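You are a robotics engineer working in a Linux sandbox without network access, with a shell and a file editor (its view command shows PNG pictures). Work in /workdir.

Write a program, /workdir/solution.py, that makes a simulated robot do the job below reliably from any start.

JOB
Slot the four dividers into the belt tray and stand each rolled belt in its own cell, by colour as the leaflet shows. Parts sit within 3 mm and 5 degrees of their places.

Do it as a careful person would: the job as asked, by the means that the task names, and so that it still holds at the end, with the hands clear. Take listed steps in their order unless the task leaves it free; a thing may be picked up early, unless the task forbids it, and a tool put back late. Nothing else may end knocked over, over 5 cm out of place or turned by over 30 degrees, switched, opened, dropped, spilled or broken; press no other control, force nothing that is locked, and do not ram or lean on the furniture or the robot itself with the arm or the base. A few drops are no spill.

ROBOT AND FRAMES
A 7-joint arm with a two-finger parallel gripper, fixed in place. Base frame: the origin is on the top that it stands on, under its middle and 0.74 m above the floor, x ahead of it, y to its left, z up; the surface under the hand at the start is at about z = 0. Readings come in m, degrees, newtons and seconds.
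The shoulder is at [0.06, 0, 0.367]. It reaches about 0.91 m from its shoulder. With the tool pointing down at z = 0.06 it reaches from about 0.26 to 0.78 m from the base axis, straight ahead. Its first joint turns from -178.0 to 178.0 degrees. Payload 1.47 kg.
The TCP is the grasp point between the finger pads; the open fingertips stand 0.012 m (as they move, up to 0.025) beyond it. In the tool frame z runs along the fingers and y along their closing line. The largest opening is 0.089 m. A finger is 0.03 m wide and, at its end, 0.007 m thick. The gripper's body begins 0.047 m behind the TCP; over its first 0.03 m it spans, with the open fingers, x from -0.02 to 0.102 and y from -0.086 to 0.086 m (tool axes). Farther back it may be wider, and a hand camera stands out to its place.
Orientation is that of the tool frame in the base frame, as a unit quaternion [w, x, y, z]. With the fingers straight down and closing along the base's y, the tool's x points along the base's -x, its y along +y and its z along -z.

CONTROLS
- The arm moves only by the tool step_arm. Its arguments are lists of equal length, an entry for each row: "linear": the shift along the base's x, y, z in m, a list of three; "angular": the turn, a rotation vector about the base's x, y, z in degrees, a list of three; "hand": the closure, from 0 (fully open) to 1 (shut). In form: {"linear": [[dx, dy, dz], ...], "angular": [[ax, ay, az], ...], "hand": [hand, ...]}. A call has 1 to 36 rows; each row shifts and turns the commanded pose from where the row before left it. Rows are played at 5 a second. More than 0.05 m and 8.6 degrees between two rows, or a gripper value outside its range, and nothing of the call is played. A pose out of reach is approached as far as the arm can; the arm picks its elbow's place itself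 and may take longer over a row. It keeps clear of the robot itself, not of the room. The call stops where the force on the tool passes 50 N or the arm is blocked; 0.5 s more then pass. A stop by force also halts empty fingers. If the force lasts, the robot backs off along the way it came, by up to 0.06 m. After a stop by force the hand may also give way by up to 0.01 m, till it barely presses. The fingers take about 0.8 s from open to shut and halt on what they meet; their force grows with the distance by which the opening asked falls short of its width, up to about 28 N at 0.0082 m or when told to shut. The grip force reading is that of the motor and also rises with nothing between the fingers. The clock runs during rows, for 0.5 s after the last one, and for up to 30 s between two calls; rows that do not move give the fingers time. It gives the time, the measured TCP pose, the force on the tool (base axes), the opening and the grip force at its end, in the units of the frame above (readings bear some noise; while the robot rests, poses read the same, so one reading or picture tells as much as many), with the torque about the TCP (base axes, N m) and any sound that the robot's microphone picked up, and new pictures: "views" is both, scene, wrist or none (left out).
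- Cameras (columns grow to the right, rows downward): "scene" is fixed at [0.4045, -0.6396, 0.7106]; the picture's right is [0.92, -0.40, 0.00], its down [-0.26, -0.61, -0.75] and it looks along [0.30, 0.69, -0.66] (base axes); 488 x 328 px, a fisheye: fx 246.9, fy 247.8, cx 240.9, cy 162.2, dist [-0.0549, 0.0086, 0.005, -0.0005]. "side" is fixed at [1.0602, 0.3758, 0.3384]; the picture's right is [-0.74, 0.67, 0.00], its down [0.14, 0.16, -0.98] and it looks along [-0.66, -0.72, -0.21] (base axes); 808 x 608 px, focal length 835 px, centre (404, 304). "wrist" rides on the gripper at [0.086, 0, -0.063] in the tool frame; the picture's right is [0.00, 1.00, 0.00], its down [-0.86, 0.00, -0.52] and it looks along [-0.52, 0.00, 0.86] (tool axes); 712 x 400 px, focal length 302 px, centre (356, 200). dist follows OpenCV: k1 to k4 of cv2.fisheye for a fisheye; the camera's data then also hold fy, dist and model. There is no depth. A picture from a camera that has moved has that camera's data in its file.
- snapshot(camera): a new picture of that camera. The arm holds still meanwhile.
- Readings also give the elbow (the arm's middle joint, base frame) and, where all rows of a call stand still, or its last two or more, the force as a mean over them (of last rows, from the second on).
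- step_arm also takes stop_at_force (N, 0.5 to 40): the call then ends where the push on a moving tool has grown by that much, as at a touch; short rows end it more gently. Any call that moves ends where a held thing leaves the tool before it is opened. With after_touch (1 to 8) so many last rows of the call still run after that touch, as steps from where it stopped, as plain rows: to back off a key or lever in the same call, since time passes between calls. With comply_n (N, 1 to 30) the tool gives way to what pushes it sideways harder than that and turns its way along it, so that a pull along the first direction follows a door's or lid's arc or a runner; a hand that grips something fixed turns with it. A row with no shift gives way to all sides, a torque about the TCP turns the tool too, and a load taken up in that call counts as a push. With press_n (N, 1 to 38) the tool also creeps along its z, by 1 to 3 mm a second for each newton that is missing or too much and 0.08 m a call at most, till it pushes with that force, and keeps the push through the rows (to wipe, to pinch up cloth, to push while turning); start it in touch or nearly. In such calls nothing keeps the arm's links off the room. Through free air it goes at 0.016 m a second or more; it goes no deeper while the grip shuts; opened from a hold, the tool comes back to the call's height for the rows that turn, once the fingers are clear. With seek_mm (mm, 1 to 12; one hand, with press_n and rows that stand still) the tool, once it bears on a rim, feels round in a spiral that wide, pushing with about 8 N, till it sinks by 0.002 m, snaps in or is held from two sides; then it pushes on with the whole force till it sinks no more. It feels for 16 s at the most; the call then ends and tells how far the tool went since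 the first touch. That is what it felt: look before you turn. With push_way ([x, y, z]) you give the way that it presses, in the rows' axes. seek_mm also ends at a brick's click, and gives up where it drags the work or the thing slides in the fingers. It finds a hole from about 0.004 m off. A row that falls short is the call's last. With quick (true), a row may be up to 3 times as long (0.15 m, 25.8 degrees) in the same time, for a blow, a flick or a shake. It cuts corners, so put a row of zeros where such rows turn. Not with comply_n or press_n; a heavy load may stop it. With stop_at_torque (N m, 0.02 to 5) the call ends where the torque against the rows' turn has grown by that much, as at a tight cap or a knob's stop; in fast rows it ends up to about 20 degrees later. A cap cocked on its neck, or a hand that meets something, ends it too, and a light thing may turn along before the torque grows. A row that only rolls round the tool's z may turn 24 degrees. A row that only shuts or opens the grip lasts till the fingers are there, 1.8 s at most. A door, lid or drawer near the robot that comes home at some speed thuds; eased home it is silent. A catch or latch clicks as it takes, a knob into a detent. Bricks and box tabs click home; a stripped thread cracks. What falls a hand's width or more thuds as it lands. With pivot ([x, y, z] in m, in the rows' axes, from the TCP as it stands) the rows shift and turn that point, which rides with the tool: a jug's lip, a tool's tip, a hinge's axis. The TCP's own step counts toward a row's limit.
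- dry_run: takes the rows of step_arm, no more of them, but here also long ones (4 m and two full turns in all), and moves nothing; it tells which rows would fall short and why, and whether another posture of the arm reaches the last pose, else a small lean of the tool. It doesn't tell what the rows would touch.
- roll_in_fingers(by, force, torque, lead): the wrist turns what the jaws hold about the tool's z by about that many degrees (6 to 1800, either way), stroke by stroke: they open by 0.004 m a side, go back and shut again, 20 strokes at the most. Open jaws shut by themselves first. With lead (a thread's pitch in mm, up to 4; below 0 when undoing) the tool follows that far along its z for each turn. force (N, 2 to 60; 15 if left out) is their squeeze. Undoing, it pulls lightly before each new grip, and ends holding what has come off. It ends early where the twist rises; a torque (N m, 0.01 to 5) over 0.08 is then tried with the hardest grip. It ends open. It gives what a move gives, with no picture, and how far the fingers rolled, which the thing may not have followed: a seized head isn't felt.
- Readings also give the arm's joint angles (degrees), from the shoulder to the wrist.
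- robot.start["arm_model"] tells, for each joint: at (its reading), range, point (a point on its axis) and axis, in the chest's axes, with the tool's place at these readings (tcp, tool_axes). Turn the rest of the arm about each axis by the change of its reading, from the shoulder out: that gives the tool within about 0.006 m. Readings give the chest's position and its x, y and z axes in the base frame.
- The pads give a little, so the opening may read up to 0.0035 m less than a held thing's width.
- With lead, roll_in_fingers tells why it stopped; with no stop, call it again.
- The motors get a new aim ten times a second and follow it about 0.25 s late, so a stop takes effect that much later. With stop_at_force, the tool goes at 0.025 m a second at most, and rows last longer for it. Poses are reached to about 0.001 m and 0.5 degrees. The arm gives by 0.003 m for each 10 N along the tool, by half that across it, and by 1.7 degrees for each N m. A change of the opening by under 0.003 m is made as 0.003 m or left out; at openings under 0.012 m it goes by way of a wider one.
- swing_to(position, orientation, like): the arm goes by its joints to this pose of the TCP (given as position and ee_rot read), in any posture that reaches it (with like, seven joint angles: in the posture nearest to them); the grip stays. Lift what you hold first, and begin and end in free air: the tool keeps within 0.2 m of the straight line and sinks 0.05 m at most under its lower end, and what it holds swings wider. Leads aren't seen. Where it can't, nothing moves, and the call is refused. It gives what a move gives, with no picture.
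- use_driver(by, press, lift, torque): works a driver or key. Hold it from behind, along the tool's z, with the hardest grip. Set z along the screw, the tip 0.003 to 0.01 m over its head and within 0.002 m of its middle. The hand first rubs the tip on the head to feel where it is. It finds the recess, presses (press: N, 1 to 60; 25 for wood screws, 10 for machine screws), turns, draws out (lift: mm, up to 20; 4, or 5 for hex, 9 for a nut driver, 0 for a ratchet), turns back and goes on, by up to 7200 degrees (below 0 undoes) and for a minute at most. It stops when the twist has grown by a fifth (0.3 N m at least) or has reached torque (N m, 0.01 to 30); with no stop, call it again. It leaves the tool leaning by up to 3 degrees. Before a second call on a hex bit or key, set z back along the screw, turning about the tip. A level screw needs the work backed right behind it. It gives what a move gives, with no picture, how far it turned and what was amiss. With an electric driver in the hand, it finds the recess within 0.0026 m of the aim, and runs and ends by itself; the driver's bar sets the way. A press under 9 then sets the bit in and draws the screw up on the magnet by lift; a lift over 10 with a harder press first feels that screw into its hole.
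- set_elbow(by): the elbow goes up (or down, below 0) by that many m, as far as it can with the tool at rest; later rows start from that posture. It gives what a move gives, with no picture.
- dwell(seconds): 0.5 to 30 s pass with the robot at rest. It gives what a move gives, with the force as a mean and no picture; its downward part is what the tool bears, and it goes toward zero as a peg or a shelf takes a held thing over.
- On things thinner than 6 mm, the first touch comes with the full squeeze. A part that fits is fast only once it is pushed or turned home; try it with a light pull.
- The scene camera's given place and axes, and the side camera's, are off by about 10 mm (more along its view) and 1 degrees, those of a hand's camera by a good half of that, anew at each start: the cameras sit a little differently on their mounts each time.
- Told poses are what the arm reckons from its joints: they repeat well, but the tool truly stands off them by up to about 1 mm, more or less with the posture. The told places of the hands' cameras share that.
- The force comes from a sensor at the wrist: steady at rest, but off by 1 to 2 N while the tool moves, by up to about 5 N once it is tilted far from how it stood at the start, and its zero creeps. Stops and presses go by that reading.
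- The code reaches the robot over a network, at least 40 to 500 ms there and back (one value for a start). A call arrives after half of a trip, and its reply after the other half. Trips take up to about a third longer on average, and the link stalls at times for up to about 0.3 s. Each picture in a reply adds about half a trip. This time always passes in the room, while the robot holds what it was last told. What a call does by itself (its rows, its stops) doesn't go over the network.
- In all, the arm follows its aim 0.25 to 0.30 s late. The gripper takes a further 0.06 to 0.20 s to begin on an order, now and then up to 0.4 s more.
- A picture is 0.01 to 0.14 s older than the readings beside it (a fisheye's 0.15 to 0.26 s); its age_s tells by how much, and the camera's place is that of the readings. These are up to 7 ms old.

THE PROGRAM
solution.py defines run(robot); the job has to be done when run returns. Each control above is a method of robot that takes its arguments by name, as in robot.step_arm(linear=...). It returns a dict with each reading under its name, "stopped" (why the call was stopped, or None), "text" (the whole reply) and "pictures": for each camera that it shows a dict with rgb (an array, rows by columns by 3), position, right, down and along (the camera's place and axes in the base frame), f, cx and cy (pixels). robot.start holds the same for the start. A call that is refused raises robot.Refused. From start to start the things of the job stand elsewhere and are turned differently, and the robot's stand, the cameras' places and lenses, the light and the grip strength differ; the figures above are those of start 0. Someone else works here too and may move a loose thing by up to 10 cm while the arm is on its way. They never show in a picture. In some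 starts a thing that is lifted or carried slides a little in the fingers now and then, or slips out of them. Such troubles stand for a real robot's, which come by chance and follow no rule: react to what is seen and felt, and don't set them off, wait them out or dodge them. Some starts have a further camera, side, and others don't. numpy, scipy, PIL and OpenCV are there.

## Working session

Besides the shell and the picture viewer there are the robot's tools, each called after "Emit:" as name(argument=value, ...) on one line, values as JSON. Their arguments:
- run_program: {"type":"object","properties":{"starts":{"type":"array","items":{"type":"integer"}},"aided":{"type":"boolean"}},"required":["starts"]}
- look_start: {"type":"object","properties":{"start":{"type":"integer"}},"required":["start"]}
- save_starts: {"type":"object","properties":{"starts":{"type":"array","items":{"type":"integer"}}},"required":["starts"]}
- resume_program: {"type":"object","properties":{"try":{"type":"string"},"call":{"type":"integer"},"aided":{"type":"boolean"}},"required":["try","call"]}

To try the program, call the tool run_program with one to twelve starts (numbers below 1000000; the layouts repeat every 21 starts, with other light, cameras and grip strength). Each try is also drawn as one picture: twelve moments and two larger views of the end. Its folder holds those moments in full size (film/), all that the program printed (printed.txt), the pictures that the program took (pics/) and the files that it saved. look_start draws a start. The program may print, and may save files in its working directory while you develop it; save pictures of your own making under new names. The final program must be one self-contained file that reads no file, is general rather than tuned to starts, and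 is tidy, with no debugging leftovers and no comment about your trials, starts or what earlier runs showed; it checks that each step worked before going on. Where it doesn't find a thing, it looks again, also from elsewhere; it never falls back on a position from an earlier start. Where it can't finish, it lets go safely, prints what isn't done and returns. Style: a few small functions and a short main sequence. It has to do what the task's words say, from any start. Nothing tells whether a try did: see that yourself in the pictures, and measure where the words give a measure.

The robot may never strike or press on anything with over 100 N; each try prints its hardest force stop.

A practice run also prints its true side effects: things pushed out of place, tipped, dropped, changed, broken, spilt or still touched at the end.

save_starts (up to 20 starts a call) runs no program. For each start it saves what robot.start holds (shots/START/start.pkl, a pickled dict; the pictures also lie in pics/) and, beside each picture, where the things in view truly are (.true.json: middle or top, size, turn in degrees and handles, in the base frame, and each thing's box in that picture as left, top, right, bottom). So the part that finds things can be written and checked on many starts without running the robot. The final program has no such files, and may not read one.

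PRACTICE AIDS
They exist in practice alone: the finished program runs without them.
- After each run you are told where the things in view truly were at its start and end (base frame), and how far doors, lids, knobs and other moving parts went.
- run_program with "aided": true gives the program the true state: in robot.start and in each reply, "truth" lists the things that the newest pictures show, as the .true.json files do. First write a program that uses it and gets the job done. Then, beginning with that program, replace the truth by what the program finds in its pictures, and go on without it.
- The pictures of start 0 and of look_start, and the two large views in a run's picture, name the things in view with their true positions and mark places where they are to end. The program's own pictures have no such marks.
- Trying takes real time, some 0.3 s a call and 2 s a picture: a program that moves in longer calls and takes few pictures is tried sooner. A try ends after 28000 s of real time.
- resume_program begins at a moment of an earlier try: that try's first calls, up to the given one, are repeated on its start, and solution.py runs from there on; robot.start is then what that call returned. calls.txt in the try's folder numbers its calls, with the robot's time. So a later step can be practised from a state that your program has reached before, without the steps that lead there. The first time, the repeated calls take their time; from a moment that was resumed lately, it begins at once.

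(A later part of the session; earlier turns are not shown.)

```bash
cd /workdir && cat build.sh && wc -l p*.py && cat p1_geom.py p2_vision.py
```

```text
#!/bin/bash
cd /workdir; cat p1_geom.py <(echo; echo) p2_vision.py p3_arm.py p4_parts.py p5_bench.py p6_job.py > core.py
python3 -c "import core" && wc -l core.py
  156 p1_geom.py
  437 p2_vision.py
  130 p3_arm.py
  100 p4_old.py
  147 p4_parts.py
  303 p5_bench.py
  244 p5_old.py
  214 p6_job.py
  214 p6_old.py
 1945 total
"""Slot the dividers into the belt tray and stand the belt rolls in it as the leaflet shows.

Poses are 4x4 matrices in the base frame; lengths are in metres and angles in degrees.
The tray's and the board's frames lie on the table, x along them and y toward the leaflet.
A divider's or roll's frame lies in the middle of its top face.
"""
from collections import namedtuple
from contextlib import suppress
from copy import copy
from itertools import chain, islice, product

import cv2
import numpy as np
from scipy.optimize import least_squares, linear_sum_assignment
from scipy.spatial.transform import Rotation

MM = 0.001
X, Y, Z = np.eye(3)

# The kit.
BOARD_HALF, BOARD_TOP = np.array([0.340, 0.145]), 0.011
TRAY_HALF, TRAY_WALL, TRAY_FLOOR, TRAY_TOP = np.array([0.144, 0.075]), 0.009, 0.017, 0.045
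PITCH, GROOVE, NOTCH_MOUTH = 0.069, 0.0068, 0.0046
LONG, SHORT, THICK, TALL, FOOT_TOP = 0.277, 0.139, 0.006, 0.028, 0.020
ROLL_RADIUS, ROLL_TALL, HOLE_AT = 0.0235, 0.035, np.array([-0.0006, 0.0009, 0])
BUCKLE_RADIUS, BUCKLE_AT = 0.0277, -26
CELLS = PITCH * np.array([(x, 0.5) for x in (-1.5, -0.5, 0.5, 1.5)] + [(x, -0.5) for x in (1.5, 0.5, -0.5, -1.5)])
LEAFLET_LEAN, LEAFLET_TOP, PRINT_SCALE = 30, 0.265, 0.479
HUES = {"purple": (0.26, -0.53), "brown": (0.34, 0.14), "red": (0.65, 0.0), "yellow": (0.19, 0.51),
        "white": (-0.01, 0.0), "green": (-0.41, 0.27), "blue": (-0.17, -0.44), None: (0.06, 0.15)}

# The robot.
SHOULDER = np.array([0.06, 0.0, 0.367])
UPPER_ARM, FOREARM, FOREARM_CRANK = 0.2977, 0.3513, 12.75
WRIST_BEHIND, WRIST_ASIDE, WIDEST = 0.247, 0.076, 0.0888


# ---------------------------------------------------------------- geometry

def frame(shift=(0, 0, 0), turn=(0, 0, 0)):
    pose = np.eye(4)
    pose[:3, :3] = Rotation.from_rotvec(turn, degrees=True).as_matrix()
    pose[:3, 3] = shift
    return pose


def flat(x=0, y=0, z=0, yaw=0):
    return frame((x, y, z), (0, 0, yaw))


def inv(pose):
    return np.linalg.inv(pose)


def apply(pose, points):
    return np.asarray(points) @ pose[:3, :3].T + pose[:3, 3]


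def turn_of(pose):
    return Rotation.from_matrix(pose[:3, :3]).as_rotvec(degrees=True)


def yaw_of(pose):
    return np.degrees(np.arctan2(pose[1, 0] - pose[0, 1], pose[0, 0] + pose[1, 1]))


def yaw_along(pose):
    """Where the pose's x axis points, seen from above."""
    return np.degrees(np.arctan2(pose[1, 0], pose[0, 0]))


def tilt_of(pose):
    return np.degrees(np.arccos(np.clip(pose[2, 2], -1, 1)))


def heading(yaw):
    return np.array([np.cos(np.radians(yaw)), np.sin(np.radians(yaw)), 0])


def unit(vector):
    return vector / np.linalg.norm(vector)


def wrap(angle):
    return (angle + 180) % 360 - 180


def gap(a, b):
    """Distance and angle between two poses."""
    return np.linalg.norm(a[:3, 3] - b[:3, 3]), np.linalg.norm(turn_of(inv(a) @ b))


def raised(pose, by):
    return flat(z=by) @ pose


def on_table(pose):
    return flat(*pose[:2, 3], 0, yaw_of(pose))


def facing_like(pose, yaw):
    """The pose, or the pose turned by half a turn, whichever is nearer to that yaw."""
    return pose @ flat(yaw=180 * (abs(wrap(yaw_of(pose) - yaw)) > 90))


def filled(low, high, step=np.inf):
    """A grid of points through the box with these corners; without a step, its eight corners."""
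    return np.array(list(product(*(np.linspace(a, b, 2 + int(abs(b - a) / step)) for a, b in zip(low, high)))))


# A top face, a rectangle grown by a radius, with all that lies under it.
Block = namedtuple("Block", "pose half radius")
FLIP = frame(turn=(180, 0, 0))
CAMERA = frame((0.086, 0, -0.064), (0, -31.1, 0)) @ flat(yaw=90)
ROBOT_STAND = [Block(flat(0, 0.038, 0.10), (0.135, 0.173), 0.003), Block(flat(z=0.35), (0.06, 0), 0.088)]


def hand_pose(point, yaw, tilt=0):
    """Fingers down with the camera's side toward yaw; tilt raises the camera's side."""
    return flat(*point, yaw) @ frame(turn=(0, -tilt, 0)) @ FLIP


def camera_on(point, yaw, distance, tilt=0):
    """The hand pose that has the point in the middle of the wrist picture."""
    return hand_pose(point, yaw, tilt) @ frame(-apply(CAMERA, distance * Z))


def fingertip(width):
    """How far the fingertips stand beyond the TCP at this opening."""
    return np.interp(width, (0.018, 0.035, 0.047, 0.058, 0.071, WIDEST),
                     (0.025, 0.0244, 0.0231, 0.0213, 0.0183, 0.012))


def finger_boxes(width):
    """The pads, the fingers behind them and their knuckles, as pairs of corners in the tool frame."""
    tip, inner = fingertip(width), width / 2
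    return [((-half, side * inner, tip - back), (half, side * (inner + thick), tip - front))
            for side in (-1, 1)
            for half, thick, front, back in ((0.015, 0.007, 0, 0.018), (0.015, 0.013, 0.018, 0.036),
                                             (0.017, 0.027, 0.036, 0.060))]


def hand_points(width):
    """Points all through the fingers and the gripper's body, in the tool frame."""
    span = max(0.058, width / 2 + 0.044)
    body = [((-0.03, -span, -0.08), (0.11, span, -0.042)), ((-0.05, -0.06, -0.25), (0.11, 0.06, -0.08))]
    return np.vstack([filled(*box, 0.0075) for box in finger_boxes(width)] + [filled(*box, 0.025) for box in body])


def distances(blocks, points):
    """The room between each point and the nearest block."""
    def to(block):
        local = apply(inv(block.pose), points)
        beside = np.linalg.norm(np.maximum(abs(local[:, :2]) - block.half, 0), axis=1) - block.radius
        return np.maximum(beside, local[:, 2])
    return np.min([to(block) for block in blocks], 0)
# ---------------------------------------------------------------- pictures

class View:
    """A wrist picture; mount is the camera's true pose in its told one."""

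    def __init__(self, reply, mount):
        picture = reply["pictures"]["wrist"]
        self.rgb = np.asarray(picture["rgb"], np.float32)
        self.focal, self.centre = picture["f"], np.array([picture["cx"], picture["cy"]]) - 0.5
        axes = Rotation.from_matrix(np.column_stack([picture[name] for name in ("right", "down", "along")]))
        self.tool = frame(reply["position"], axes.as_rotvec(degrees=True)) @ inv(frame(turn=turn_of(CAMERA)))
        self.told, self.width = self.tool @ CAMERA, reply["gripper_width"]
        self.remount(mount)

    def remount(self, mount):
        self.pose, self.free = self.told @ mount, np.ones(self.rgb.shape[:2], np.uint8)
        self.free = self.without(apply(self.tool, filled(*box)) for box in finger_boxes(self.width)).free

    def from_hand(self):
        """The same view in the tool's frame."""
        view = copy(self)
        view.pose = inv(self.tool) @ self.pose
        return view

    def without(self, bodies):
        """The same view without what lies behind these convex bodies, each given by points."""
        view = copy(self)
        view.free = self.free.copy()
        for points in bodies:
            if apply(inv(self.pose), points)[:, 2].min() > 0.005:
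                hull = cv2.convexHull(self.pixels(points).round().astype(np.int32))
                cv2.fillConvexPoly(view.free, hull, 0)
                cv2.polylines(view.free, [hull], True, 0, 7)
        return view

    def pixels(self, points):
        seen = apply(inv(self.pose), points)
        return self.focal * seen[..., :2] / np.maximum(seen[..., 2:], 1e-3) + self.centre

    def colours(self, pixels):
        """Colours at a 2-D array of pixels, and which of these are in view."""
        pixels = pixels.astype(np.float32)
        return (cv2.remap(self.rgb, pixels, None, cv2.INTER_LINEAR, borderMode=cv2.BORDER_REPLICATE),
                cv2.remap(self.free, pixels, None, cv2.INTER_NEAREST) > 0)

    def plan(self, plane, half, step):
        """The picture laid onto the plane's x and y: colours, which are in view, and their places."""
        xs, ys = (np.arange(-round(h / step), round(h / step) + 1) * step for h in half)
        places = np.stack(np.broadcast_arrays(xs[None], ys[:, None], 0.0), -1).astype(np.float32)
        return *self.colours(self.pixels(apply(plane, places))), places


def told_pose(reply):
    w, *vector = reply["ee_rot"]
    return frame(reply["position"], Rotation.from_quat([*vector, w]).as_rotvec(degrees=True))


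# ---------------------------------------------------------------- fitting known shapes to edges

# Points on a shape's edges, the edges' directions, the ways off the shape across them,
# and the colour direction in which the shape stands out there (zero if unknown).
Edges = namedtuple("Edges", "at along off tint")
Fit = namedtuple("Fit", "pose quality")
BROWN, WOOD, DARK, ANY = np.array([(1, -0.6, -0.6), (1, 0.3, -0.9), (-1, -1, -1), (0, 0, 0)], float)


def line(start, end, off, tint, step):
    start, end = np.asarray(start, float), np.asarray(end, float)
    count = max(2, round(np.linalg.norm(end - start) / step))
    at = start + (np.arange(count)[:, None] + 0.5) / count * (end - start)
    return Edges(at, *(np.tile(v, (count, 1)) for v in (end - start, off, tint)))


def uprights(edges):
    """Lines down a part's side, each given by a point on it and the way off it."""
    return [line(at - Z * (at[2] + 0.003), at - Z * (at[2] + 0.026), off, ANY, 0.0023) for at, off in edges]


def joined(parts):
    return Edges(*(np.concatenate(field) for field in zip(*parts)))


def rectangle_sides(half):
    """Outward normal, direction, distance from the middle and half length of each side."""
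    return [(sign * normal, along, half[i], half[1 - i])
            for i, (normal, along) in enumerate(((X, Y), (Y, X))) for sign in (-1, 1)]


def board_edges(eye):
    return joined(line(n * (d - 0.005) - t * h + Z * BOARD_TOP, n * (d - 0.005) + t * h + Z * BOARD_TOP,
                       n, DARK, 0.01) for n, t, d, h in rectangle_sides(BOARD_HALF))


def tray_edges(eye):
    parts = []
    for n, t, d, h in rectangle_sides(TRAY_HALF):
        if eye @ n < d:
            parts.append(line(n * d - t * h + Z * TRAY_TOP, n * d + t * h + Z * TRAY_TOP, n, BROWN, 0.006))
        inside = eye @ n < d - TRAY_WALL
        face = n * (d - TRAY_WALL)
        rim = face + Z * (TRAY_FLOOR + 0.5 * MM if inside else TRAY_TOP)
        for middle in np.arange(PITCH / 2 - h + 0.006, h, PITCH):
            ends = [t * (middle + side * (PITCH - GROOVE) / 2) for side in (-1, 1)]
            parts.append(line(rim + ends[0] + t * 0.004, rim + ends[1] - t * 0.004, -n, BROWN, 0.006))
            for side, end in zip((-1, 1), ends):
                if abs(end @ t) < h - 0.02:
                    top = face + end + Z * TRAY_TOP
                    parts.append(line(top + n * 0.5 * MM, top + n * 3.5 * MM, side * t, ANY, MM))
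                    if inside and side * (eye - top) @ t < 0:
                        parts.append(line(top - Z * 0.002, top - Z * 0.024, side * t, ANY, 0.004))
    return joined(parts)


def divider_edges(length):
    notches = (-PITCH, 0, PITCH) if length == LONG else ()
    stops = [-length / 2] + [n + side * NOTCH_MOUTH for n in notches for side in (-1, 1)] + [length / 2]

    def edges(eye):
        parts, across = [], []
        for side in (-1, 1):
            face = Y * side * THICK / 2
            parts += [line(face + X * a, face + X * b, side * Y, WOOD, 0.003)
                      for a, b in zip(stops[::2], stops[1::2])]
            if side * eye[1] > 0.03:
                parts.append(line(face + (-length / 2, 0, MM - TALL), face + (length / 2, 0, MM - TALL),
                                  -Z, WOOD, 0.008))
            across.append((side * length / 2, 0, side * X, WOOD))
            if side * eye[0] > length / 2 + 0.01:
                across.append((side * length / 2, MM - TALL, -Z, WOOD))
                parts += uprights((X * side * length / 2 + off * THICK / 2, off) for off in (-Y, Y))
        for notch, side in product(notches, (-1, 1)):
            chamfer_hidden = side * (eye[0] - notch) > eye[2] / 2
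            half, z = (NOTCH_MOUTH, 0) if chamfer_hidden else (GROOVE / 2, -0.0023)
            across.append((notch + side * half, z, -side * X, -DARK))
        return joined(parts + [line((x, -0.002, z), (x, 0.002, z), off, tint, 0.5 * MM) for x, z, off, tint in across])
    return edges


def divider_outline(length):
    """A divider's outline from any side; the long one is notched from above, a short one from below."""
    notches, rim = ((-PITCH, 0, PITCH), 0) if length == LONG else ((0,), -TALL)
    cuts = [(notch + side * GROOVE / 2, z) for notch in notches
            for side, z in ((-1, rim), (-1, -TALL / 2), (1, -TALL / 2), (1, rim))]
    corners = [x * X + z * Z for x, z in [(-length / 2, -TALL - rim), (-length / 2, rim), *cuts,
                                          (length / 2, rim), (length / 2, -TALL - rim)]]
    sides = [(a, b, unit(np.cross(b - a, Y)) * (1 if length == LONG else -1))
             for a, b in zip(corners, corners[1:] + corners[:1])]

    def edges(eye):
        parts = []
        for (a, b, off), face in product(sides, (-Y, Y)):
            seen = [way for way in (off, face) if (eye - a - face * THICK / 2) @ way > 0]
            if seen:
                parts.append(line(a + face * THICK / 2, b + face * THICK / 2, off + face,
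                                  WOOD if len(seen) == 1 else ANY, np.linalg.norm(b - a) ** 0.5 / 70))
        return joined(parts)
    return edges


def arc(angles, radii, z, outward, tint=ANY):
    ray = np.column_stack([np.cos(np.radians(angles)), np.sin(np.radians(angles)), 0 * angles])
    return Edges(ray * np.reshape(radii, (-1, 1)) + Z * z, np.cross(Z, ray), outward * ray,
                 np.tile(tint, (len(ray), 1)))


def spiral(angles):
    """Radius of the roll's outer turn, from the belt's end round to it again."""
    return 0.0219 + 0.0036 * (angles % 360) / 360


def roll_flanks(eye):
    """The two outlines of the roll's side, the near part of its foot, and the buckle's uprights."""
    facing = np.degrees(np.arctan2(eye[1], eye[0]))
    half = np.degrees(np.arccos(min(1, ROLL_RADIUS / np.hypot(*eye[:2]))))
    if half < 45:
        return []
    angles = facing + np.linspace(-half, half, 15)
    foot = arc(angles, np.where(abs(wrap(angles - BUCKLE_AT)) < 30, BUCKLE_RADIUS, spiral(angles)), MM - ROLL_TALL, 1)
    angles = BUCKLE_AT + np.array([-29.8, -24.7, 24.7, 29.8])
    buckle = arc(angles[abs(wrap(angles - facing)) < half - 15], BUCKLE_RADIUS, 0, 1)
    return [foot] + uprights(zip(foot.at[::14], foot.off[::14])) + uprights(zip(buckle.at, buckle.along))


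def roll_top_edges(eye):
    outer, inner, buckle = np.arange(6, 360, 5.0), np.arange(-135, 205, 10.0), np.arange(-53, 3, 5.0)
    ends = [(0, 0.0226, 0.0245, 1, ANY), (214, 0.0059, 0.0078, -1, -DARK),
            (-56.3, 0.0258, 0.0274, -1, ANY), (4.8, 0.0258, 0.0274, 1, ANY)]
    return joined([arc(outer, spiral(outer), 0, 1), arc(inner, 0.0063 + 0.0037 * inner / 360, 0, -1, -DARK),
                   arc(buckle, BUCKLE_RADIUS, 0.3 * MM, 1)]
                  + [line(heading(angle) * start, heading(angle) * end, heading(angle + 90 * side), tint, 0.2 * MM)
                     for angle, start, end, side, tint in ends])


def roll_edges(eye):
    return joined([roll_top_edges(eye)] + roll_flanks(eye))


def roll_outline(eye):
    """A roll seen from any side; its bottom is the mirror image of its top."""
    def mirrored(edges):
        return Edges(edges.at * (1, 1, -1) - ROLL_TALL * Z, edges.along * (1, 1, -1), edges.off * (1, 1, -1), edges.tint)

    mirrored_eye = eye * (1, 1, -1) - ROLL_TALL * Z
    if max(eye[2], mirrored_eye[2]) < 0.04:
        return joined(roll_flanks(eye) + [mirrored(roll_flanks(mirrored_eye)[0])])
    return roll_edges(eye) if eye[2] > 0 else mirrored(roll_edges(mirrored_eye))


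def match_edges(view, shape, pose, reach):
    """For the shape's points in view: the points, the picture's edges near them, their normals and strengths."""
    edges = shape(apply(inv(pose), view.pose[:3, 3]))
    at = view.pixels(apply(pose, edges.at))
    along, off = (view.pixels(apply(pose, edges.at + 1e-4 * way)) - at for way in (edges.along, edges.off))
    along /= np.linalg.norm(along, axis=1, keepdims=True) + 1e-12
    normal = along[:, ::-1] * (1, -1)
    normal *= np.sign((normal * off).sum(1, keepdims=True))
    steps = np.arange(-reach - 1.5, reach + 1.6, 0.5)
    strips = [view.colours(at[:, None] + steps[:, None] * normal[:, None] + k * along[:, None]) for k in (-1, 0, 1)]
    profile, shown = np.mean([colours for colours, _ in strips], 0), strips[1][1].all(1)
    drop = profile[:, :-4] + profile[:, 1:-3] - profile[:, 3:-1] - profile[:, 4:]
    strength = np.linalg.norm(drop, axis=2) / (profile.mean((1, 2))[:, None] + 40)
    strength *= np.where((drop * edges.tint[:, None]).sum(2) < 0, 0.15, 1)
    before, peak, after = strength[:, :-2], strength[:, 1:-1], strength[:, 2:]
    steps = steps[3:-3]
    merit = np.sqrt(peak) * (peak >= before) * (peak >= after) * np.exp(-0.7 * (steps / reach) ** 2)
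    best = np.arange(len(at)), merit.argmax(1)
    shift = steps[best[1]] + 0.25 * np.clip((after - before)[best] / ((2 * peak - before - after)[best] + 1e-9), -1, 1)
    weight = (merit[best] > 0) * np.minimum(peak[best] / 0.3, 1)
    return edges.at[shown], (at + shift[:, None] * normal)[shown], normal[shown], weight[shown]


def fit(views, shape, pose, spread, reaches, mount_spread=None):
    """Move the shape onto the edges seen in the views.

    spread is how far the pose may be off along (mm) and about (degrees) its own axes, and reaches are the
    search widths in pixels. With mount_spread the views' common camera mount is fitted, too.
    """
    scale = np.concatenate([spread, mount_spread or [0] * 6]) * np.tile([MM] * 3 + [1] * 3, 2)
    mount, free = inv(views[0].told) @ views[0].pose, np.flatnonzero(scale)

    def moved(amounts):
        change = np.zeros(12)
        change[free] = amounts * scale[free]
        if mount_spread:
            for view in views:
                view.pose = view.told @ mount @ frame(change[6:9], change[9:])
        return pose @ frame(change[:3], change[3:6])

    def misses(amounts):
        placed = moved(amounts)
        return np.concatenate([((view.pixels(apply(placed, at)) - found) * normal).sum(1)
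                               for view, (at, found, normal, _) in zip(views, matches)])

    amounts, prior = np.zeros(len(free)), np.eye(len(free))
    for reach in reaches:
        matches = [match_edges(view, shape, moved(amounts), reach) for view in views]
        strength = np.concatenate([match[3] for match in matches])
        if len(strength) < 20:
            return Fit(pose, 0.0)
        miss = misses(amounts)
        slopes = np.column_stack([(misses(amounts + 0.01 * way) - miss) / 0.01 for way in prior])
        step = np.zeros(len(free))
        for softness in (0.6, 0.4, 0.3, 0.25):
            weight = 0.5 * strength / (1 + ((miss + slopes @ step) / (softness * reach)) ** 2) ** 2
            step = -np.linalg.solve(slopes.T * weight @ slopes + prior, slopes.T * weight @ miss + amounts)
        amounts += step
    agreement = np.exp(-(misses(amounts) / (0.5 * reaches[-1])) ** 2)
    return Fit(moved(amounts), float(np.mean(strength * agreement)))


def best_of(fits):
    return max(fits, key=lambda found: found.quality, default=Fit(None, 0.0))


def fit_mount(views, tray):
    """Fit the tray in each view alone, then the camera's mount on which all views agree; gives the tray."""
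    corners = filled((*-TRAY_HALF, TRAY_FLOOR), (*TRAY_HALF, TRAY_TOP))

    def poses(p):
        return frame(p[:3] * (0.004, 0.004, 0.008), p[3:6] * 0.5), tray @ flat(p[6] * 0.02, p[7] * 0.02, 0, p[8])

    def misses(p):
        mount, placed = poses(p)
        return np.r_[p, np.ravel([apply(view.told @ mount @ pose, corners) - apply(placed, corners)
                                  for view, pose in zip(views, seen)]) / 0.002]

    placed = tray
    for span, step in (((0.024, 0.024, 0.018), 0.0121), ((0.007, 0.007, 0.007), 0.0071)):
        shifts = filled(np.negative(span), span, step)
        seen = [inv(view.pose) @ best_of(fit([view], tray_edges, placed @ frame(shift), (8, 8, 8, 1, 1, 2), (12, 8, 5, 3, 2))
                                         for shift in shifts).pose for view in views]
        mount, placed = poses(least_squares(misses, np.zeros(9), loss="soft_l1").x)
        for view in views:
            view.remount(mount)
    return fit(views, tray_edges, placed, (3, 3, 0, 0, 0, 1), (9, 5, 3, 2, 2), (3, 3, 3, 0.6, 0.6, 0.6))


# ---------------------------------------------------------------- searching pictures

MAT, TABLE, PAPER = (70, 73, 76), (175, 168, 145), (200, 200, 195)
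WALNUT, FELT, BEECH = (105, 68, 52), (180, 168, 135), (215, 185, 135)


def tones(rgb):
    """Lightness, redness and yellowness, on which exposure and colour cast act as mere offsets."""
    mix = np.array([(0.3, 0.4, 0.3), (2.5, -2.5, 0), (0, 1.5, -1.5)], np.float32)
    return np.log(np.asarray(rgb, np.float32) + 12) @ mix.T


def peaks(score, least, count):
    rows, columns = np.nonzero((score >= cv2.dilate(score, np.ones((9, 9)))) & (score > least))
    order = np.argsort(-score[rows, columns])[:count]
    return list(zip(rows[order], columns[order]))


def search(view, planes, half, step, bands, count=1):
    """The best places, on any of the planes, for nested rectangles given as (half size, colour or None)."""
    size = np.round(np.array(bands[0][0]) / step).astype(int)
    xs, ys = np.meshgrid(*(abs(np.arange(-n, n + 1)) * step for n in size))
    pattern, used = np.zeros(xs.shape + (3,), np.float32), np.zeros(xs.shape, np.float32)
    for (half_x, half_y), colour in bands:
        inside = (xs <= half_x + step / 4) & (ys <= half_y + step / 4)
        pattern[inside], used[inside] = tones(colour or MAT), colour is not None
    pattern = (pattern - pattern[used > 0].mean(0)) * used[..., None]
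    pattern /= np.sqrt((pattern ** 2).sum() * used.sum())
    found = []
    for plane in planes:
        rgb, shown, places = view.plan(plane, half, step)
        if shown.any():
            image = tones(rgb)
            image = (image - np.float32(cv2.mean(image, shown.view(np.uint8))[:3])) * shown[..., None]
            match = sum(cv2.filter2D(image[..., i], -1, pattern[..., i]) for i in range(3))
            mean, square = (cv2.filter2D(v, -1, used / used.sum()) for v in (image, (image ** 2).sum(2)))
            score = match / np.sqrt(np.maximum(square - (mean ** 2).sum(2), 0) + 0.02)
            found += [Fit(plane @ frame(places[at]), score[at]) for at in peaks(score, 0.3, count)]
    distinct = []
    for candidate in sorted(found, key=lambda f: -f.quality):
        if all(gap(candidate.pose, other.pose)[0] > 0.015 for other in distinct):
            distinct.append(candidate)
    return distinct[:count]


def level_planes(view, z, turn):
    """Level planes, turned in steps through half a turn, about the spot that the camera looks at."""
    eye, axis = view.pose[:3, 3], view.pose[:3, 2]
    spot = eye + axis * (z - eye[2]) / axis[2]
    return [flat(*spot, yaw) for yaw in np.arange(0, 180, turn)]


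def search_tray(view):
    bands = [(TRAY_HALF + 0.024, MAT), (TRAY_HALF + 0.006, None), (TRAY_HALF, WALNUT),
             (TRAY_HALF - 0.011, None), (TRAY_HALF - 0.022, FELT)]
    return best_of(fit([view], tray_edges, on_table(found.pose), (8, 8, 6, 0, 0, 3), (8, 5, 3, 2))
                   for found in search(view, level_planes(view, TRAY_TOP, 5), (0.6, 0.6), 0.005, bands, 3))


def search_board(view):
    bands = [(BOARD_HALF + 0.02, TABLE), (BOARD_HALF - 0.005, MAT), (BOARD_HALF - 0.025, None)]
    return best_of(fit([view], board_edges, on_table(found.pose), (8, 8, 0, 0, 0, 3), (10, 6, 3, 2))
                   for found in search(view, level_planes(view, BOARD_TOP, 4), (0.6, 0.6), 0.005, bands, 2))


def search_dividers(view, length, width, count):
    half = np.array([length, width]) / 2
    bands = [(half + (0.010, 0.006), (90, 80, 65)), (half, BEECH)]
    planes = level_planes(view, BOARD_TOP + TALL, 0.4 / length)
    return search(view, planes, [min(0.44, 1.4 * view.pose[2, 3])] * 2, max(0.002, width / 3), bands, count)


def search_holes(view, plane, half):
    """Everything on the plane that looks like a dark hole in an even ring of a roll's size."""
    step = 0.00125
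    rgb, shown, places = view.plan(plane, (half, half), step)
    image = np.log(rgb + 25)
    radii = np.hypot(*np.meshgrid(*[np.arange(-16, 17, dtype=np.float32) * step] * 2))
    hole, ring = (inside / inside.sum() for inside in (radii < 0.0065, abs(radii - 0.014) < 0.0035))
    around = cv2.filter2D(image, -1, ring)
    unevenness = (cv2.filter2D(image ** 2, -1, ring) - around ** 2).mean(2)
    score = shown * (around - cv2.filter2D(image, -1, hole)).mean(2) / np.sqrt(unevenness + 0.1 ** 2)
    return [Fit(plane @ frame(places[at]), score[at]) for at in peaks(score, 3.2, 12)]


def ring_colour(view, pose, radii=(0.011, 0.0145, 0.018)):
    angles = np.arange(0, 360, 12.0)
    colours, shown = view.colours(view.pixels(apply(pose, [arc(angles, r, 0, 1).at for r in radii])))
    return np.median(colours[shown] if shown.any() else colours.reshape(-1, 3), 0)


def hue_misfits(colours, white):
    """How unlike each of the HUES these colours are."""
    shares = colours / white
    hues = -np.diff(shares) / (shares.max(-1, keepdims=True) + 1e-6)
    return np.linalg.norm(hues[..., None, :] - list(HUES.values()), axis=-1)


def search_colour(view, colour, white):
    """Patches of this colour that are about as large as a roll."""
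    plane = level_planes(view, BOARD_TOP + ROLL_TALL, 180)[0]
    rgb, shown, places = view.plan(plane, (0.4, 0.4), 0.003)
    alike = shown & (hue_misfits(rgb, white).argmin(-1) == list(HUES).index(colour))
    alike &= (rgb / white).max(-1) > (0.5 if colour == "white" else 0.12)
    small, large = (cv2.GaussianBlur(np.float32(alike), (0, 0), sigma) for sigma in (4, 12))
    return [Fit(plane @ frame(places[at]), (small - large)[at]) for at in peaks(small - large, 0.2, 4)]


def fit_roll(view, hole, shape, stances, spread):
    """The roll whose hole lies on the sight line to that pose; stances are heights of its top with leans."""
    eye, sight = view.pose[:3, 3], hole[:3, 3] - view.pose[:3, 3]
    reaches = np.array([4, 3, 2, 2]) * max(1, 0.19 / np.linalg.norm(sight))
    rough = [fit([view], shape, frame(eye + sight * (top - eye[2]) / sight[2], lean) @ flat(yaw=yaw) @ frame(-HOLE_AT),
                 spread, reaches[:2]) for top, lean in stances for yaw in range(0, 360, 10)]
    rough.sort(key=lambda found: -found.quality)
    return best_of(fit([view], shape, found.pose, spread, reaches) for found in rough[:8])


def leaflet_plane(board, back):
    """The leaflet's face, with its foot so far behind the board."""
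    return board @ frame((0, BOARD_HALF[1] + back, 0), (90 - LEAFLET_LEAN) * X)


def search_panel(view, board):
    """The leaflet's picture of the finished tray from above."""
    half = TRAY_HALF * PRINT_SCALE
    bands = [(half + 0.005, PAPER), (half + MM, None), (half, WALNUT), (half - 0.0035, None)]
    planes = [leaflet_plane(board, back) @ flat(y=0.1, yaw=yaw)
              for back in (-0.004, 0.004, 0.012) for yaw in range(-4, 5)]
    return best_of(search(view, planes, (0.32, 0.14), MM, bands))


def read_panel(view, panel):
    """The paper's white, and the colour of the belt in each cell (None in the empty one)."""
    rgb, shown, _ = view.plan(panel @ flat(y=-0.042), (0.06, 0.003), MM)
    white = np.median(rgb[shown], 0)
    printed = panel @ np.diag([PRINT_SCALE] * 3 + [1])
    misfits = np.array([hue_misfits(ring_colour(view, printed @ flat(*cell)), white) for cell in CELLS])
    cells, colours = linear_sum_assignment(misfits)
    return white, [list(HUES)[i] for i in colours] if misfits[cells, colours].max() < 0.2 else None
```

```bash
cd /workdir && cat p3_arm.py p4_parts.py
```

```text
# ---------------------------------------------------------------- the arm

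class Trouble(Exception):
    """A step didn't work out."""


def bearing(pose):
    return np.degrees(np.arctan2(pose[1, 3] - SHOULDER[1], pose[0, 3] - SHOULDER[0]))


def twist(hand):
    """How far the camera's side is turned from pointing away from the shoulder."""
    return wrap(yaw_of(hand @ FLIP) - bearing(hand))


def posture(hand):
    """About how far the arm stretches for this pose with its elbow up, how its wrist bends, and its last joint."""
    axis = hand[:3, 2]
    line_of_tool = hand[:3, 3] - WRIST_BEHIND * axis - SHOULDER
    outward = forearm = unit(line_of_tool * (1, 1, 0))
    for _ in range(4):
        aside = unit(np.cross(np.cross(axis, forearm + 0.3 * outward), axis))
        wrist = line_of_tool - WRIST_ASIDE * aside
        stretch, outward = np.linalg.norm(wrist), unit(wrist * (1, 1, 0))
        at_wrist = np.arccos(np.clip((FOREARM ** 2 + stretch ** 2 - UPPER_ARM ** 2) / (2 * FOREARM * stretch), -1, 1))
        dip = at_wrist + np.radians(FOREARM_CRANK) - np.arcsin(wrist[2] / stretch)
        forearm = np.cos(dip) * outward - np.sin(dip) * Z
    return stretch, *np.degrees([np.arctan2(forearm @ aside, forearm @ axis),
                                 np.arctan2(-aside @ hand[:3, 1], aside @ hand[:3, 0])])


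def in_reach(hand, least_bend=-10):
    """A wrist that is nearly straight may flip over while the hand turns."""
    stretch, bend, last_joint = posture(hand)
    return 0.15 < stretch < 0.643 and bend > least_bend and max(abs(last_joint), abs(twist(hand))) < 160


def route(start, end, step=0.04):
    """Hand poses along a straight line, turning the way that keeps the last joint in its range."""
    yaw = yaw_of(start @ FLIP)
    turn = twist(end) - twist(start) + wrap(bearing(end) - bearing(start))
    lean, end_lean = turn_of(start @ FLIP @ flat(yaw=-yaw)), turn_of(end @ FLIP @ flat(yaw=-yaw - turn))
    shift = end[:3, 3] - start[:3, 3]
    count = int(max(np.linalg.norm(shift) / step, (abs(turn) + np.linalg.norm(end_lean - lean)) / 8)) + 1
    return [frame(start[:3, 3] + t * shift, lean + t * (end_lean - lean)) @ flat(yaw=yaw + t * turn) @ FLIP
            for t in np.arange(1, count + 1) / count]


class Arm:
    """The robot with its commanded pose (aim), its measured pose (tool) and its latest reply."""

    def __init__(self, robot):
        self.robot, self.closure, self.mount = robot, 0.0, frame()
        self.note(robot.start)

    def note(self, reply, aim=None):
        self.reply, self.tool, self.width = reply, told_pose(reply), reply["gripper_width"]
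        self.aim = self.tool if aim is None else aim

    def rows(self, poses):
        """The rows that lead through the poses, and where they end."""
        aim, linear, angular = self.aim, [], []
        for pose in poses:
            linear.append((pose[:3, 3] - aim[:3, 3]).round(4).tolist())
            angular.append(turn_of(pose @ inv(aim)).round(2).tolist())
            aim = frame(aim[:3, 3] + linear[-1], angular[-1]) @ frame(turn=turn_of(aim))
        return dict(linear=linear, angular=angular, hand=[self.closure] * len(poses)), aim

    def can_follow(self, poses):
        rows, _ = self.rows(poses[::-(len(poses) // 36 + 1)][::-1])
        return "fall short" not in self.robot.dry_run(**rows)["text"]

    def play(self, poses, **options):
        """Go through the poses; False if the arm stopped on the way."""
        for first in range(0, len(poses), 36):
            rows, aim = self.rows(poses[first:first + 36])
            reply = self.robot.step_arm(**rows, views="none", **options)
            if reply["stopped"] or "out of reach" in reply["text"]:
                self.note(reply)
                return False
            self.note(reply, aim)
        return True

    def move(self, goal, step=0.04, **options):
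        return self.play(route(self.aim, goal, step), **options)

    def swing(self, goal):
        """Go high over the table to the goal, with the elbow up."""
        *vector, w = Rotation.from_matrix(goal[:3, :3]).as_quat()
        try:
            self.note(self.robot.swing_to(position=goal[:3, 3].tolist(), orientation=[w, *vector],
                                          like=[bearing(goal), -10, 0, 125, 0, 40, -twist(goal)]))
        except self.robot.Refused:
            self.move(goal)

    def rise_to(self, height, step=0.04):
        if self.aim[2, 3] < height - 0.005:
            self.move(raised(self.aim, height - self.aim[2, 3]), step)

    def unwind(self, way):
        """Take up a fresh posture, high over the table and looking that way."""
        self.rise_to(0.3)
        self.swing(hand_pose(apply(flat(*SHOULDER[:2], 0.40, way), 0.45 * X), way, 25))

    def grip(self, width):
        self.closure = round(max(0.0, 1 - width / WIDEST), 4)
        self.play([self.aim])

    def look(self):
        rows, aim = self.rows([self.aim])
        self.note(self.robot.step_arm(**rows, views="wrist"), aim)
        return View(self.reply, self.mount)

    def raise_elbow(self):
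        """Bring the elbow back over the line from the shoulder to the hand."""
        for _ in range(3):
            if abs(flat(yaw=bearing(self.tool))[:3, 1] @ (self.reply["elbow"] - SHOULDER)) > 0.06:
                self.note(self.robot.set_elbow(by=0.3), self.aim)

    def settle(self, goal):
        """Come down onto the goal, again if need be, until the measured pose is exact sideways."""
        aim = goal
        for _ in range(4):
            self.play(route(self.aim, raised(aim, 0.003), 0.02) + [raised(aim, 0.0015), aim])
            miss = (goal - self.tool)[:2, 3]
            if np.linalg.norm(miss) < 0.25 * MM:
                return
            aim = flat(*0.6 * miss) @ aim


# ---------------------------------------------------------------- the parts

# The hand's pose in the part's frame, a lean of the whole hand that lasts only until the part is lifted,
# the part's width between the pads, and the opening with which the hand comes and goes.
Grip = namedtuple("Grip", "cost hand lean width opening")
STANDING, LEANING = (2, 2, 0, 0, 0, 8), (3, 3, 4, 6, 6, 8)


def pinch(offset, depth, yaw, tilt, width):
    """The hand with its fingertips so far along a top face, reaching down to that depth."""
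    middle = (offset, 0, 0.015 * abs(np.sin(np.radians(tilt))) - depth)
    return flat(yaw=yaw) @ hand_pose(middle, 0, tilt) @ frame(-Z * fingertip(width))


def leaning(angle, depth):
    return frame(-depth * Z, angle * X) @ frame(depth * Z)


class Part:
    """A loose part: seats are its right poses in the tray's frame, and pose is where it was last seen.

    It is astray while it isn't known to stand upright on the mat, the table or the tray's floor.
    """
    pose, astray, misses, doubt, release_turn = None, False, 0, 0.06, 0

    def body(self):
        """Points all over the part."""
        rim = [self.radius * heading(angle) for angle in range(0, 360, 30 if self.radius else 360)]
        return np.unique(np.vstack([filled((*-np.array(self.half), -self.tall), (*self.half, 0), 0.02) + way
                                    for way in rim]), axis=0)

    def blocks(self):
        if self.astray:
            return [Block(frame(point), (0, 0), 0.008) for point in apply(self.pose, self.body())]
        return [Block(self.pose, self.half, self.radius)]

    def middle(self, pose):
        return pose @ flat(z=-self.tall / 2)

    def seat_like(self, pose, tray):
        """The seat that is turned most like that pose."""
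        return min((tray @ seat for seat in self.seats), key=lambda seat: gap(pose, seat)[1])

    def near(self, view, guess):
        """Its pose if it stands within some millimetres of the guess."""
        return fit([view], self.edges, guess, self.shift, (8, 5, 3, 2, 2))

    def anyhow(self, views, middles, blocks):
        """Its pose outside the blocks, whichever way it stands or lies, with its middle near one of these frames."""
        top = flat(z=self.tall / 2)
        core = apply(top, apply(inv(top), self.body()) * 0.6)

        def ranked(starts, reaches):
            fits = [fit(views, self.outline, start @ top, self.sway, reaches) for start in starts]
            return sorted((found for found in fits if np.mean(distances(blocks, apply(found.pose, core)) <= 0) < 0.3),
                          key=lambda found: -found.quality)

        rough = ranked((middle @ stance for middle, stance in product(middles, self.stances)), (12, 8, 5, 3))
        return best_of(ranked((self.middle(found.pose) @ twin for found, twin in product(rough[:3], self.twins)),
                              (5, 3, 2, 2)))

    def in_hand(self, views, grasp):
        """Its pose in the tool's frame: about as it was, unless it has clearly sagged or swung between the pads."""
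        views, pads = [view.from_hand() for view in views], frame(apply(grasp, 0.015 * Z))
        edges = self.edges(apply(grasp, views[0].pose[:3, 3]))
        steady = fit(views, lambda eye: edges, inv(grasp), self.give, (6, 4, 3, 3))
        slid = best_of(fit(views, lambda eye: edges, inv(grasp) @ pads @ frame(-sag * Z, swing * grasp[:3, 1]) @ inv(pads),
                           self.slide, (8, 5, 3, 3)) for sag, swing in product((0, 0.004, 0.008), range(-8, 9, 4)))
        return slid if slid.quality > steady.quality + self.doubt else steady


class Divider(Part):
    tall, radius, drop, backs = TALL, 0, 0, (0.045, 0.02)
    shift, give, slide = (4, 3, 0, 0, 0, 2), (1, 0.5, 0.3, 0.1, 0.2, 0.3), (0.7, 0.5, 3, 0.3, 3, 0.3)
    in_cell, sway = (0.5, 0.5, 2, 0.2, 1, 0.3), (6, 6, 6, 15, 5, 5)
    stances = [frame(aside * Y, pitch * Y) @ frame(turn=roll * X)
               for aside, pitch, roll in product((0, -0.007, 0.007), (0, -14, 14), range(0, 180, 45))]
    twins = [frame(along * X, turn * X) for along, turn in product((0, -0.005, 0.005, -0.01, 0.01), (0, 180))]
    half_turns = [frame(turn=145 * X)]

    def __init__(self, name, length, x, yaw):
        self.name, self.length, self.half = name, length, (length / 2, THICK / 2)
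        self.edges, self.outline = divider_edges(length), divider_outline(length)
        self.doubt = 0.06 if length == LONG else 0.16
        self.seats = [flat(x, 0, TRAY_TOP, yaw + turn) for turn in (0, 180)]
        self.seated_edges = [line(*apply(seat, [(end, THICK / 2, 0) for end in (-length / 2, length / 2)]),
                                  seat[:3, 1], WOOD, 0.004) for seat in self.seats]
        # Flat on the tray's front wall with the top edge standing out, where a finger gets under it.
        self.ledges = [flat(x * (LONG - length), -TRAY_HALF[1] - 0.011, TRAY_TOP + THICK / 2) @ frame(turn=90 * X) @ flat(yaw=turn)
                       for x in (0, -0.25, 0.25) for turn in (0, 180)]

    def sightings(self, view, white):
        return [found for width in (0.008, 0.022) for found in search_dividers(view, self.length, width, 3)]

    def grips(self):
        """A short divider is held off its middle, where the long one crosses it."""
        offsets = {0.0: 0, 0.035: 1, -0.035: 1} if self.length == LONG else {0.024: 0, -0.024: 1, -0.034: 2}
        return [Grip(offsets[offset] + abs(tilt - 15) / 10 + abs(lean), pinch(offset, 0.017, yaw, tilt, THICK),
                     leaning(lean, 0.008), THICK, 0.022)
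                for offset, yaw, tilt, lean in product(offsets, (0, 180), (0, 15, 25, 35), range(-12, 13, 2))]

    def rescue_grips(self):
        """By the faces' very top, by the faces from below, or across the edges."""
        offsets, below = np.array([0, 0.17, -0.17, 0.33, -0.33, 0.48, -0.48]) * self.length, frame(-TALL * Z, 180 * X)
        grips = [Grip(13 + abs(offset) / 0.02 + abs(abs(lean) - 18) / 20, side @ pinch(offset, 0.009, yaw, 0, THICK),
                      side @ leaning(lean, 0.02) @ inv(side), THICK, 0.022)
                 for side, offset, yaw, lean in product((frame(), below), offsets[:5], (0, 180), (0, 18, -18, 24, -24))]
        faces = [frame(-TALL / 2 * Z, side * X) @ frame(THICK / 2 * Z) for side in (-90, 90)]
        return grips + [Grip(15 + abs(offset) / 0.02 - depth / 0.002 + tilt / 10, face @ pinch(offset, depth, yaw, tilt, TALL),
                             frame(), TALL, TALL + 0.008)
                        for face, offset, yaw in product(faces, offsets, (0, 180))
                        for depth, tilt in ((0.0035, 0), (0.0047, 0), (0.006, 0), (0.009, 0), (0.012, 20))]


class Roll(Part):
    tall, half, radius, drop, backs = ROLL_TALL, (0, 0), 0.027, 0.009, (0,)
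    shift, give, slide = (2, 2, 0.5, 0.5, 0.5, 0.3), (1.5, 1.5, 0.5, 0.5, 0.5, 1), (3, 3, 3, 4, 4, 3)
    in_cell, sway, release_turn = (2, 2, 2, 1, 1, 3), (6, 6, 6, 12, 12, 6), 2
    edges, outline, ledges = staticmethod(roll_edges), staticmethod(roll_outline), []
    stances = [frame()] + [frame(turn=lean * heading(yaw)) for lean, yaws in ((45, range(0, 360, 60)), (90, range(0, 180, 30)))
                           for yaw in yaws]
    twins = [flat(yaw=yaw) @ end for yaw in range(0, 360, 15) for end in (frame(), FLIP)]
    half_turns = [frame(turn=90 * X) @ flat(yaw=spin) for spin in range(0, 360, 45)]

    def __init__(self, colour, cell):
        self.name, self.colour = f"{colour} belt", colour
        self.seats = [flat(*cell, TRAY_FLOOR + ROLL_TALL, -87 - BUCKLE_AT)]

    def sightings(self, view, white):
        return search_colour(view, self.colour, white)

    def grips(self):
        """Best is a level grip beside the buckle, not too deep: the fingers can't open inside a cell."""
        pinches = [(0.014, tilt) for tilt in range(-20, 30, 10)] + [(0.0052, 0)] + [(0.024, t) for t in range(-20, 50, 10)]
        return [Grip(abs(np.sin(np.radians(yaw))) + abs(wrap(yaw)) / 600 + abs(tilt) / 20 + (tilt < 0) / 10
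                     + 100 * abs(depth - 0.014) + 2 * (depth < 0.006),
                     pinch(0, depth, BUCKLE_AT + yaw, tilt, 2 * ROLL_RADIUS), frame(), 2 * ROLL_RADIUS, 0.061)
                for yaw, (depth, tilt) in product(range(0, 360, 15), pinches)]

    def rescue_grips(self):
        """Round the roll's middle, from its side or from below."""
        return [Grip(8 - past / 0.003 + abs(np.sin(np.radians(yaw))) + abs(abs(tilt) - 65) / 60,
                     hand_pose(-ROLL_TALL / 2 * Z, BUCKLE_AT + yaw, tilt) @ frame((past - fingertip(2 * ROLL_RADIUS)) * Z),
                     frame(), 2 * ROLL_RADIUS, 0.063)
                for yaw, tilt, past in product(range(0, 360, 15), (50, 60, 68, 90, -90, -160, 160, 140), (0.007, 0.001, -0.006))]
```

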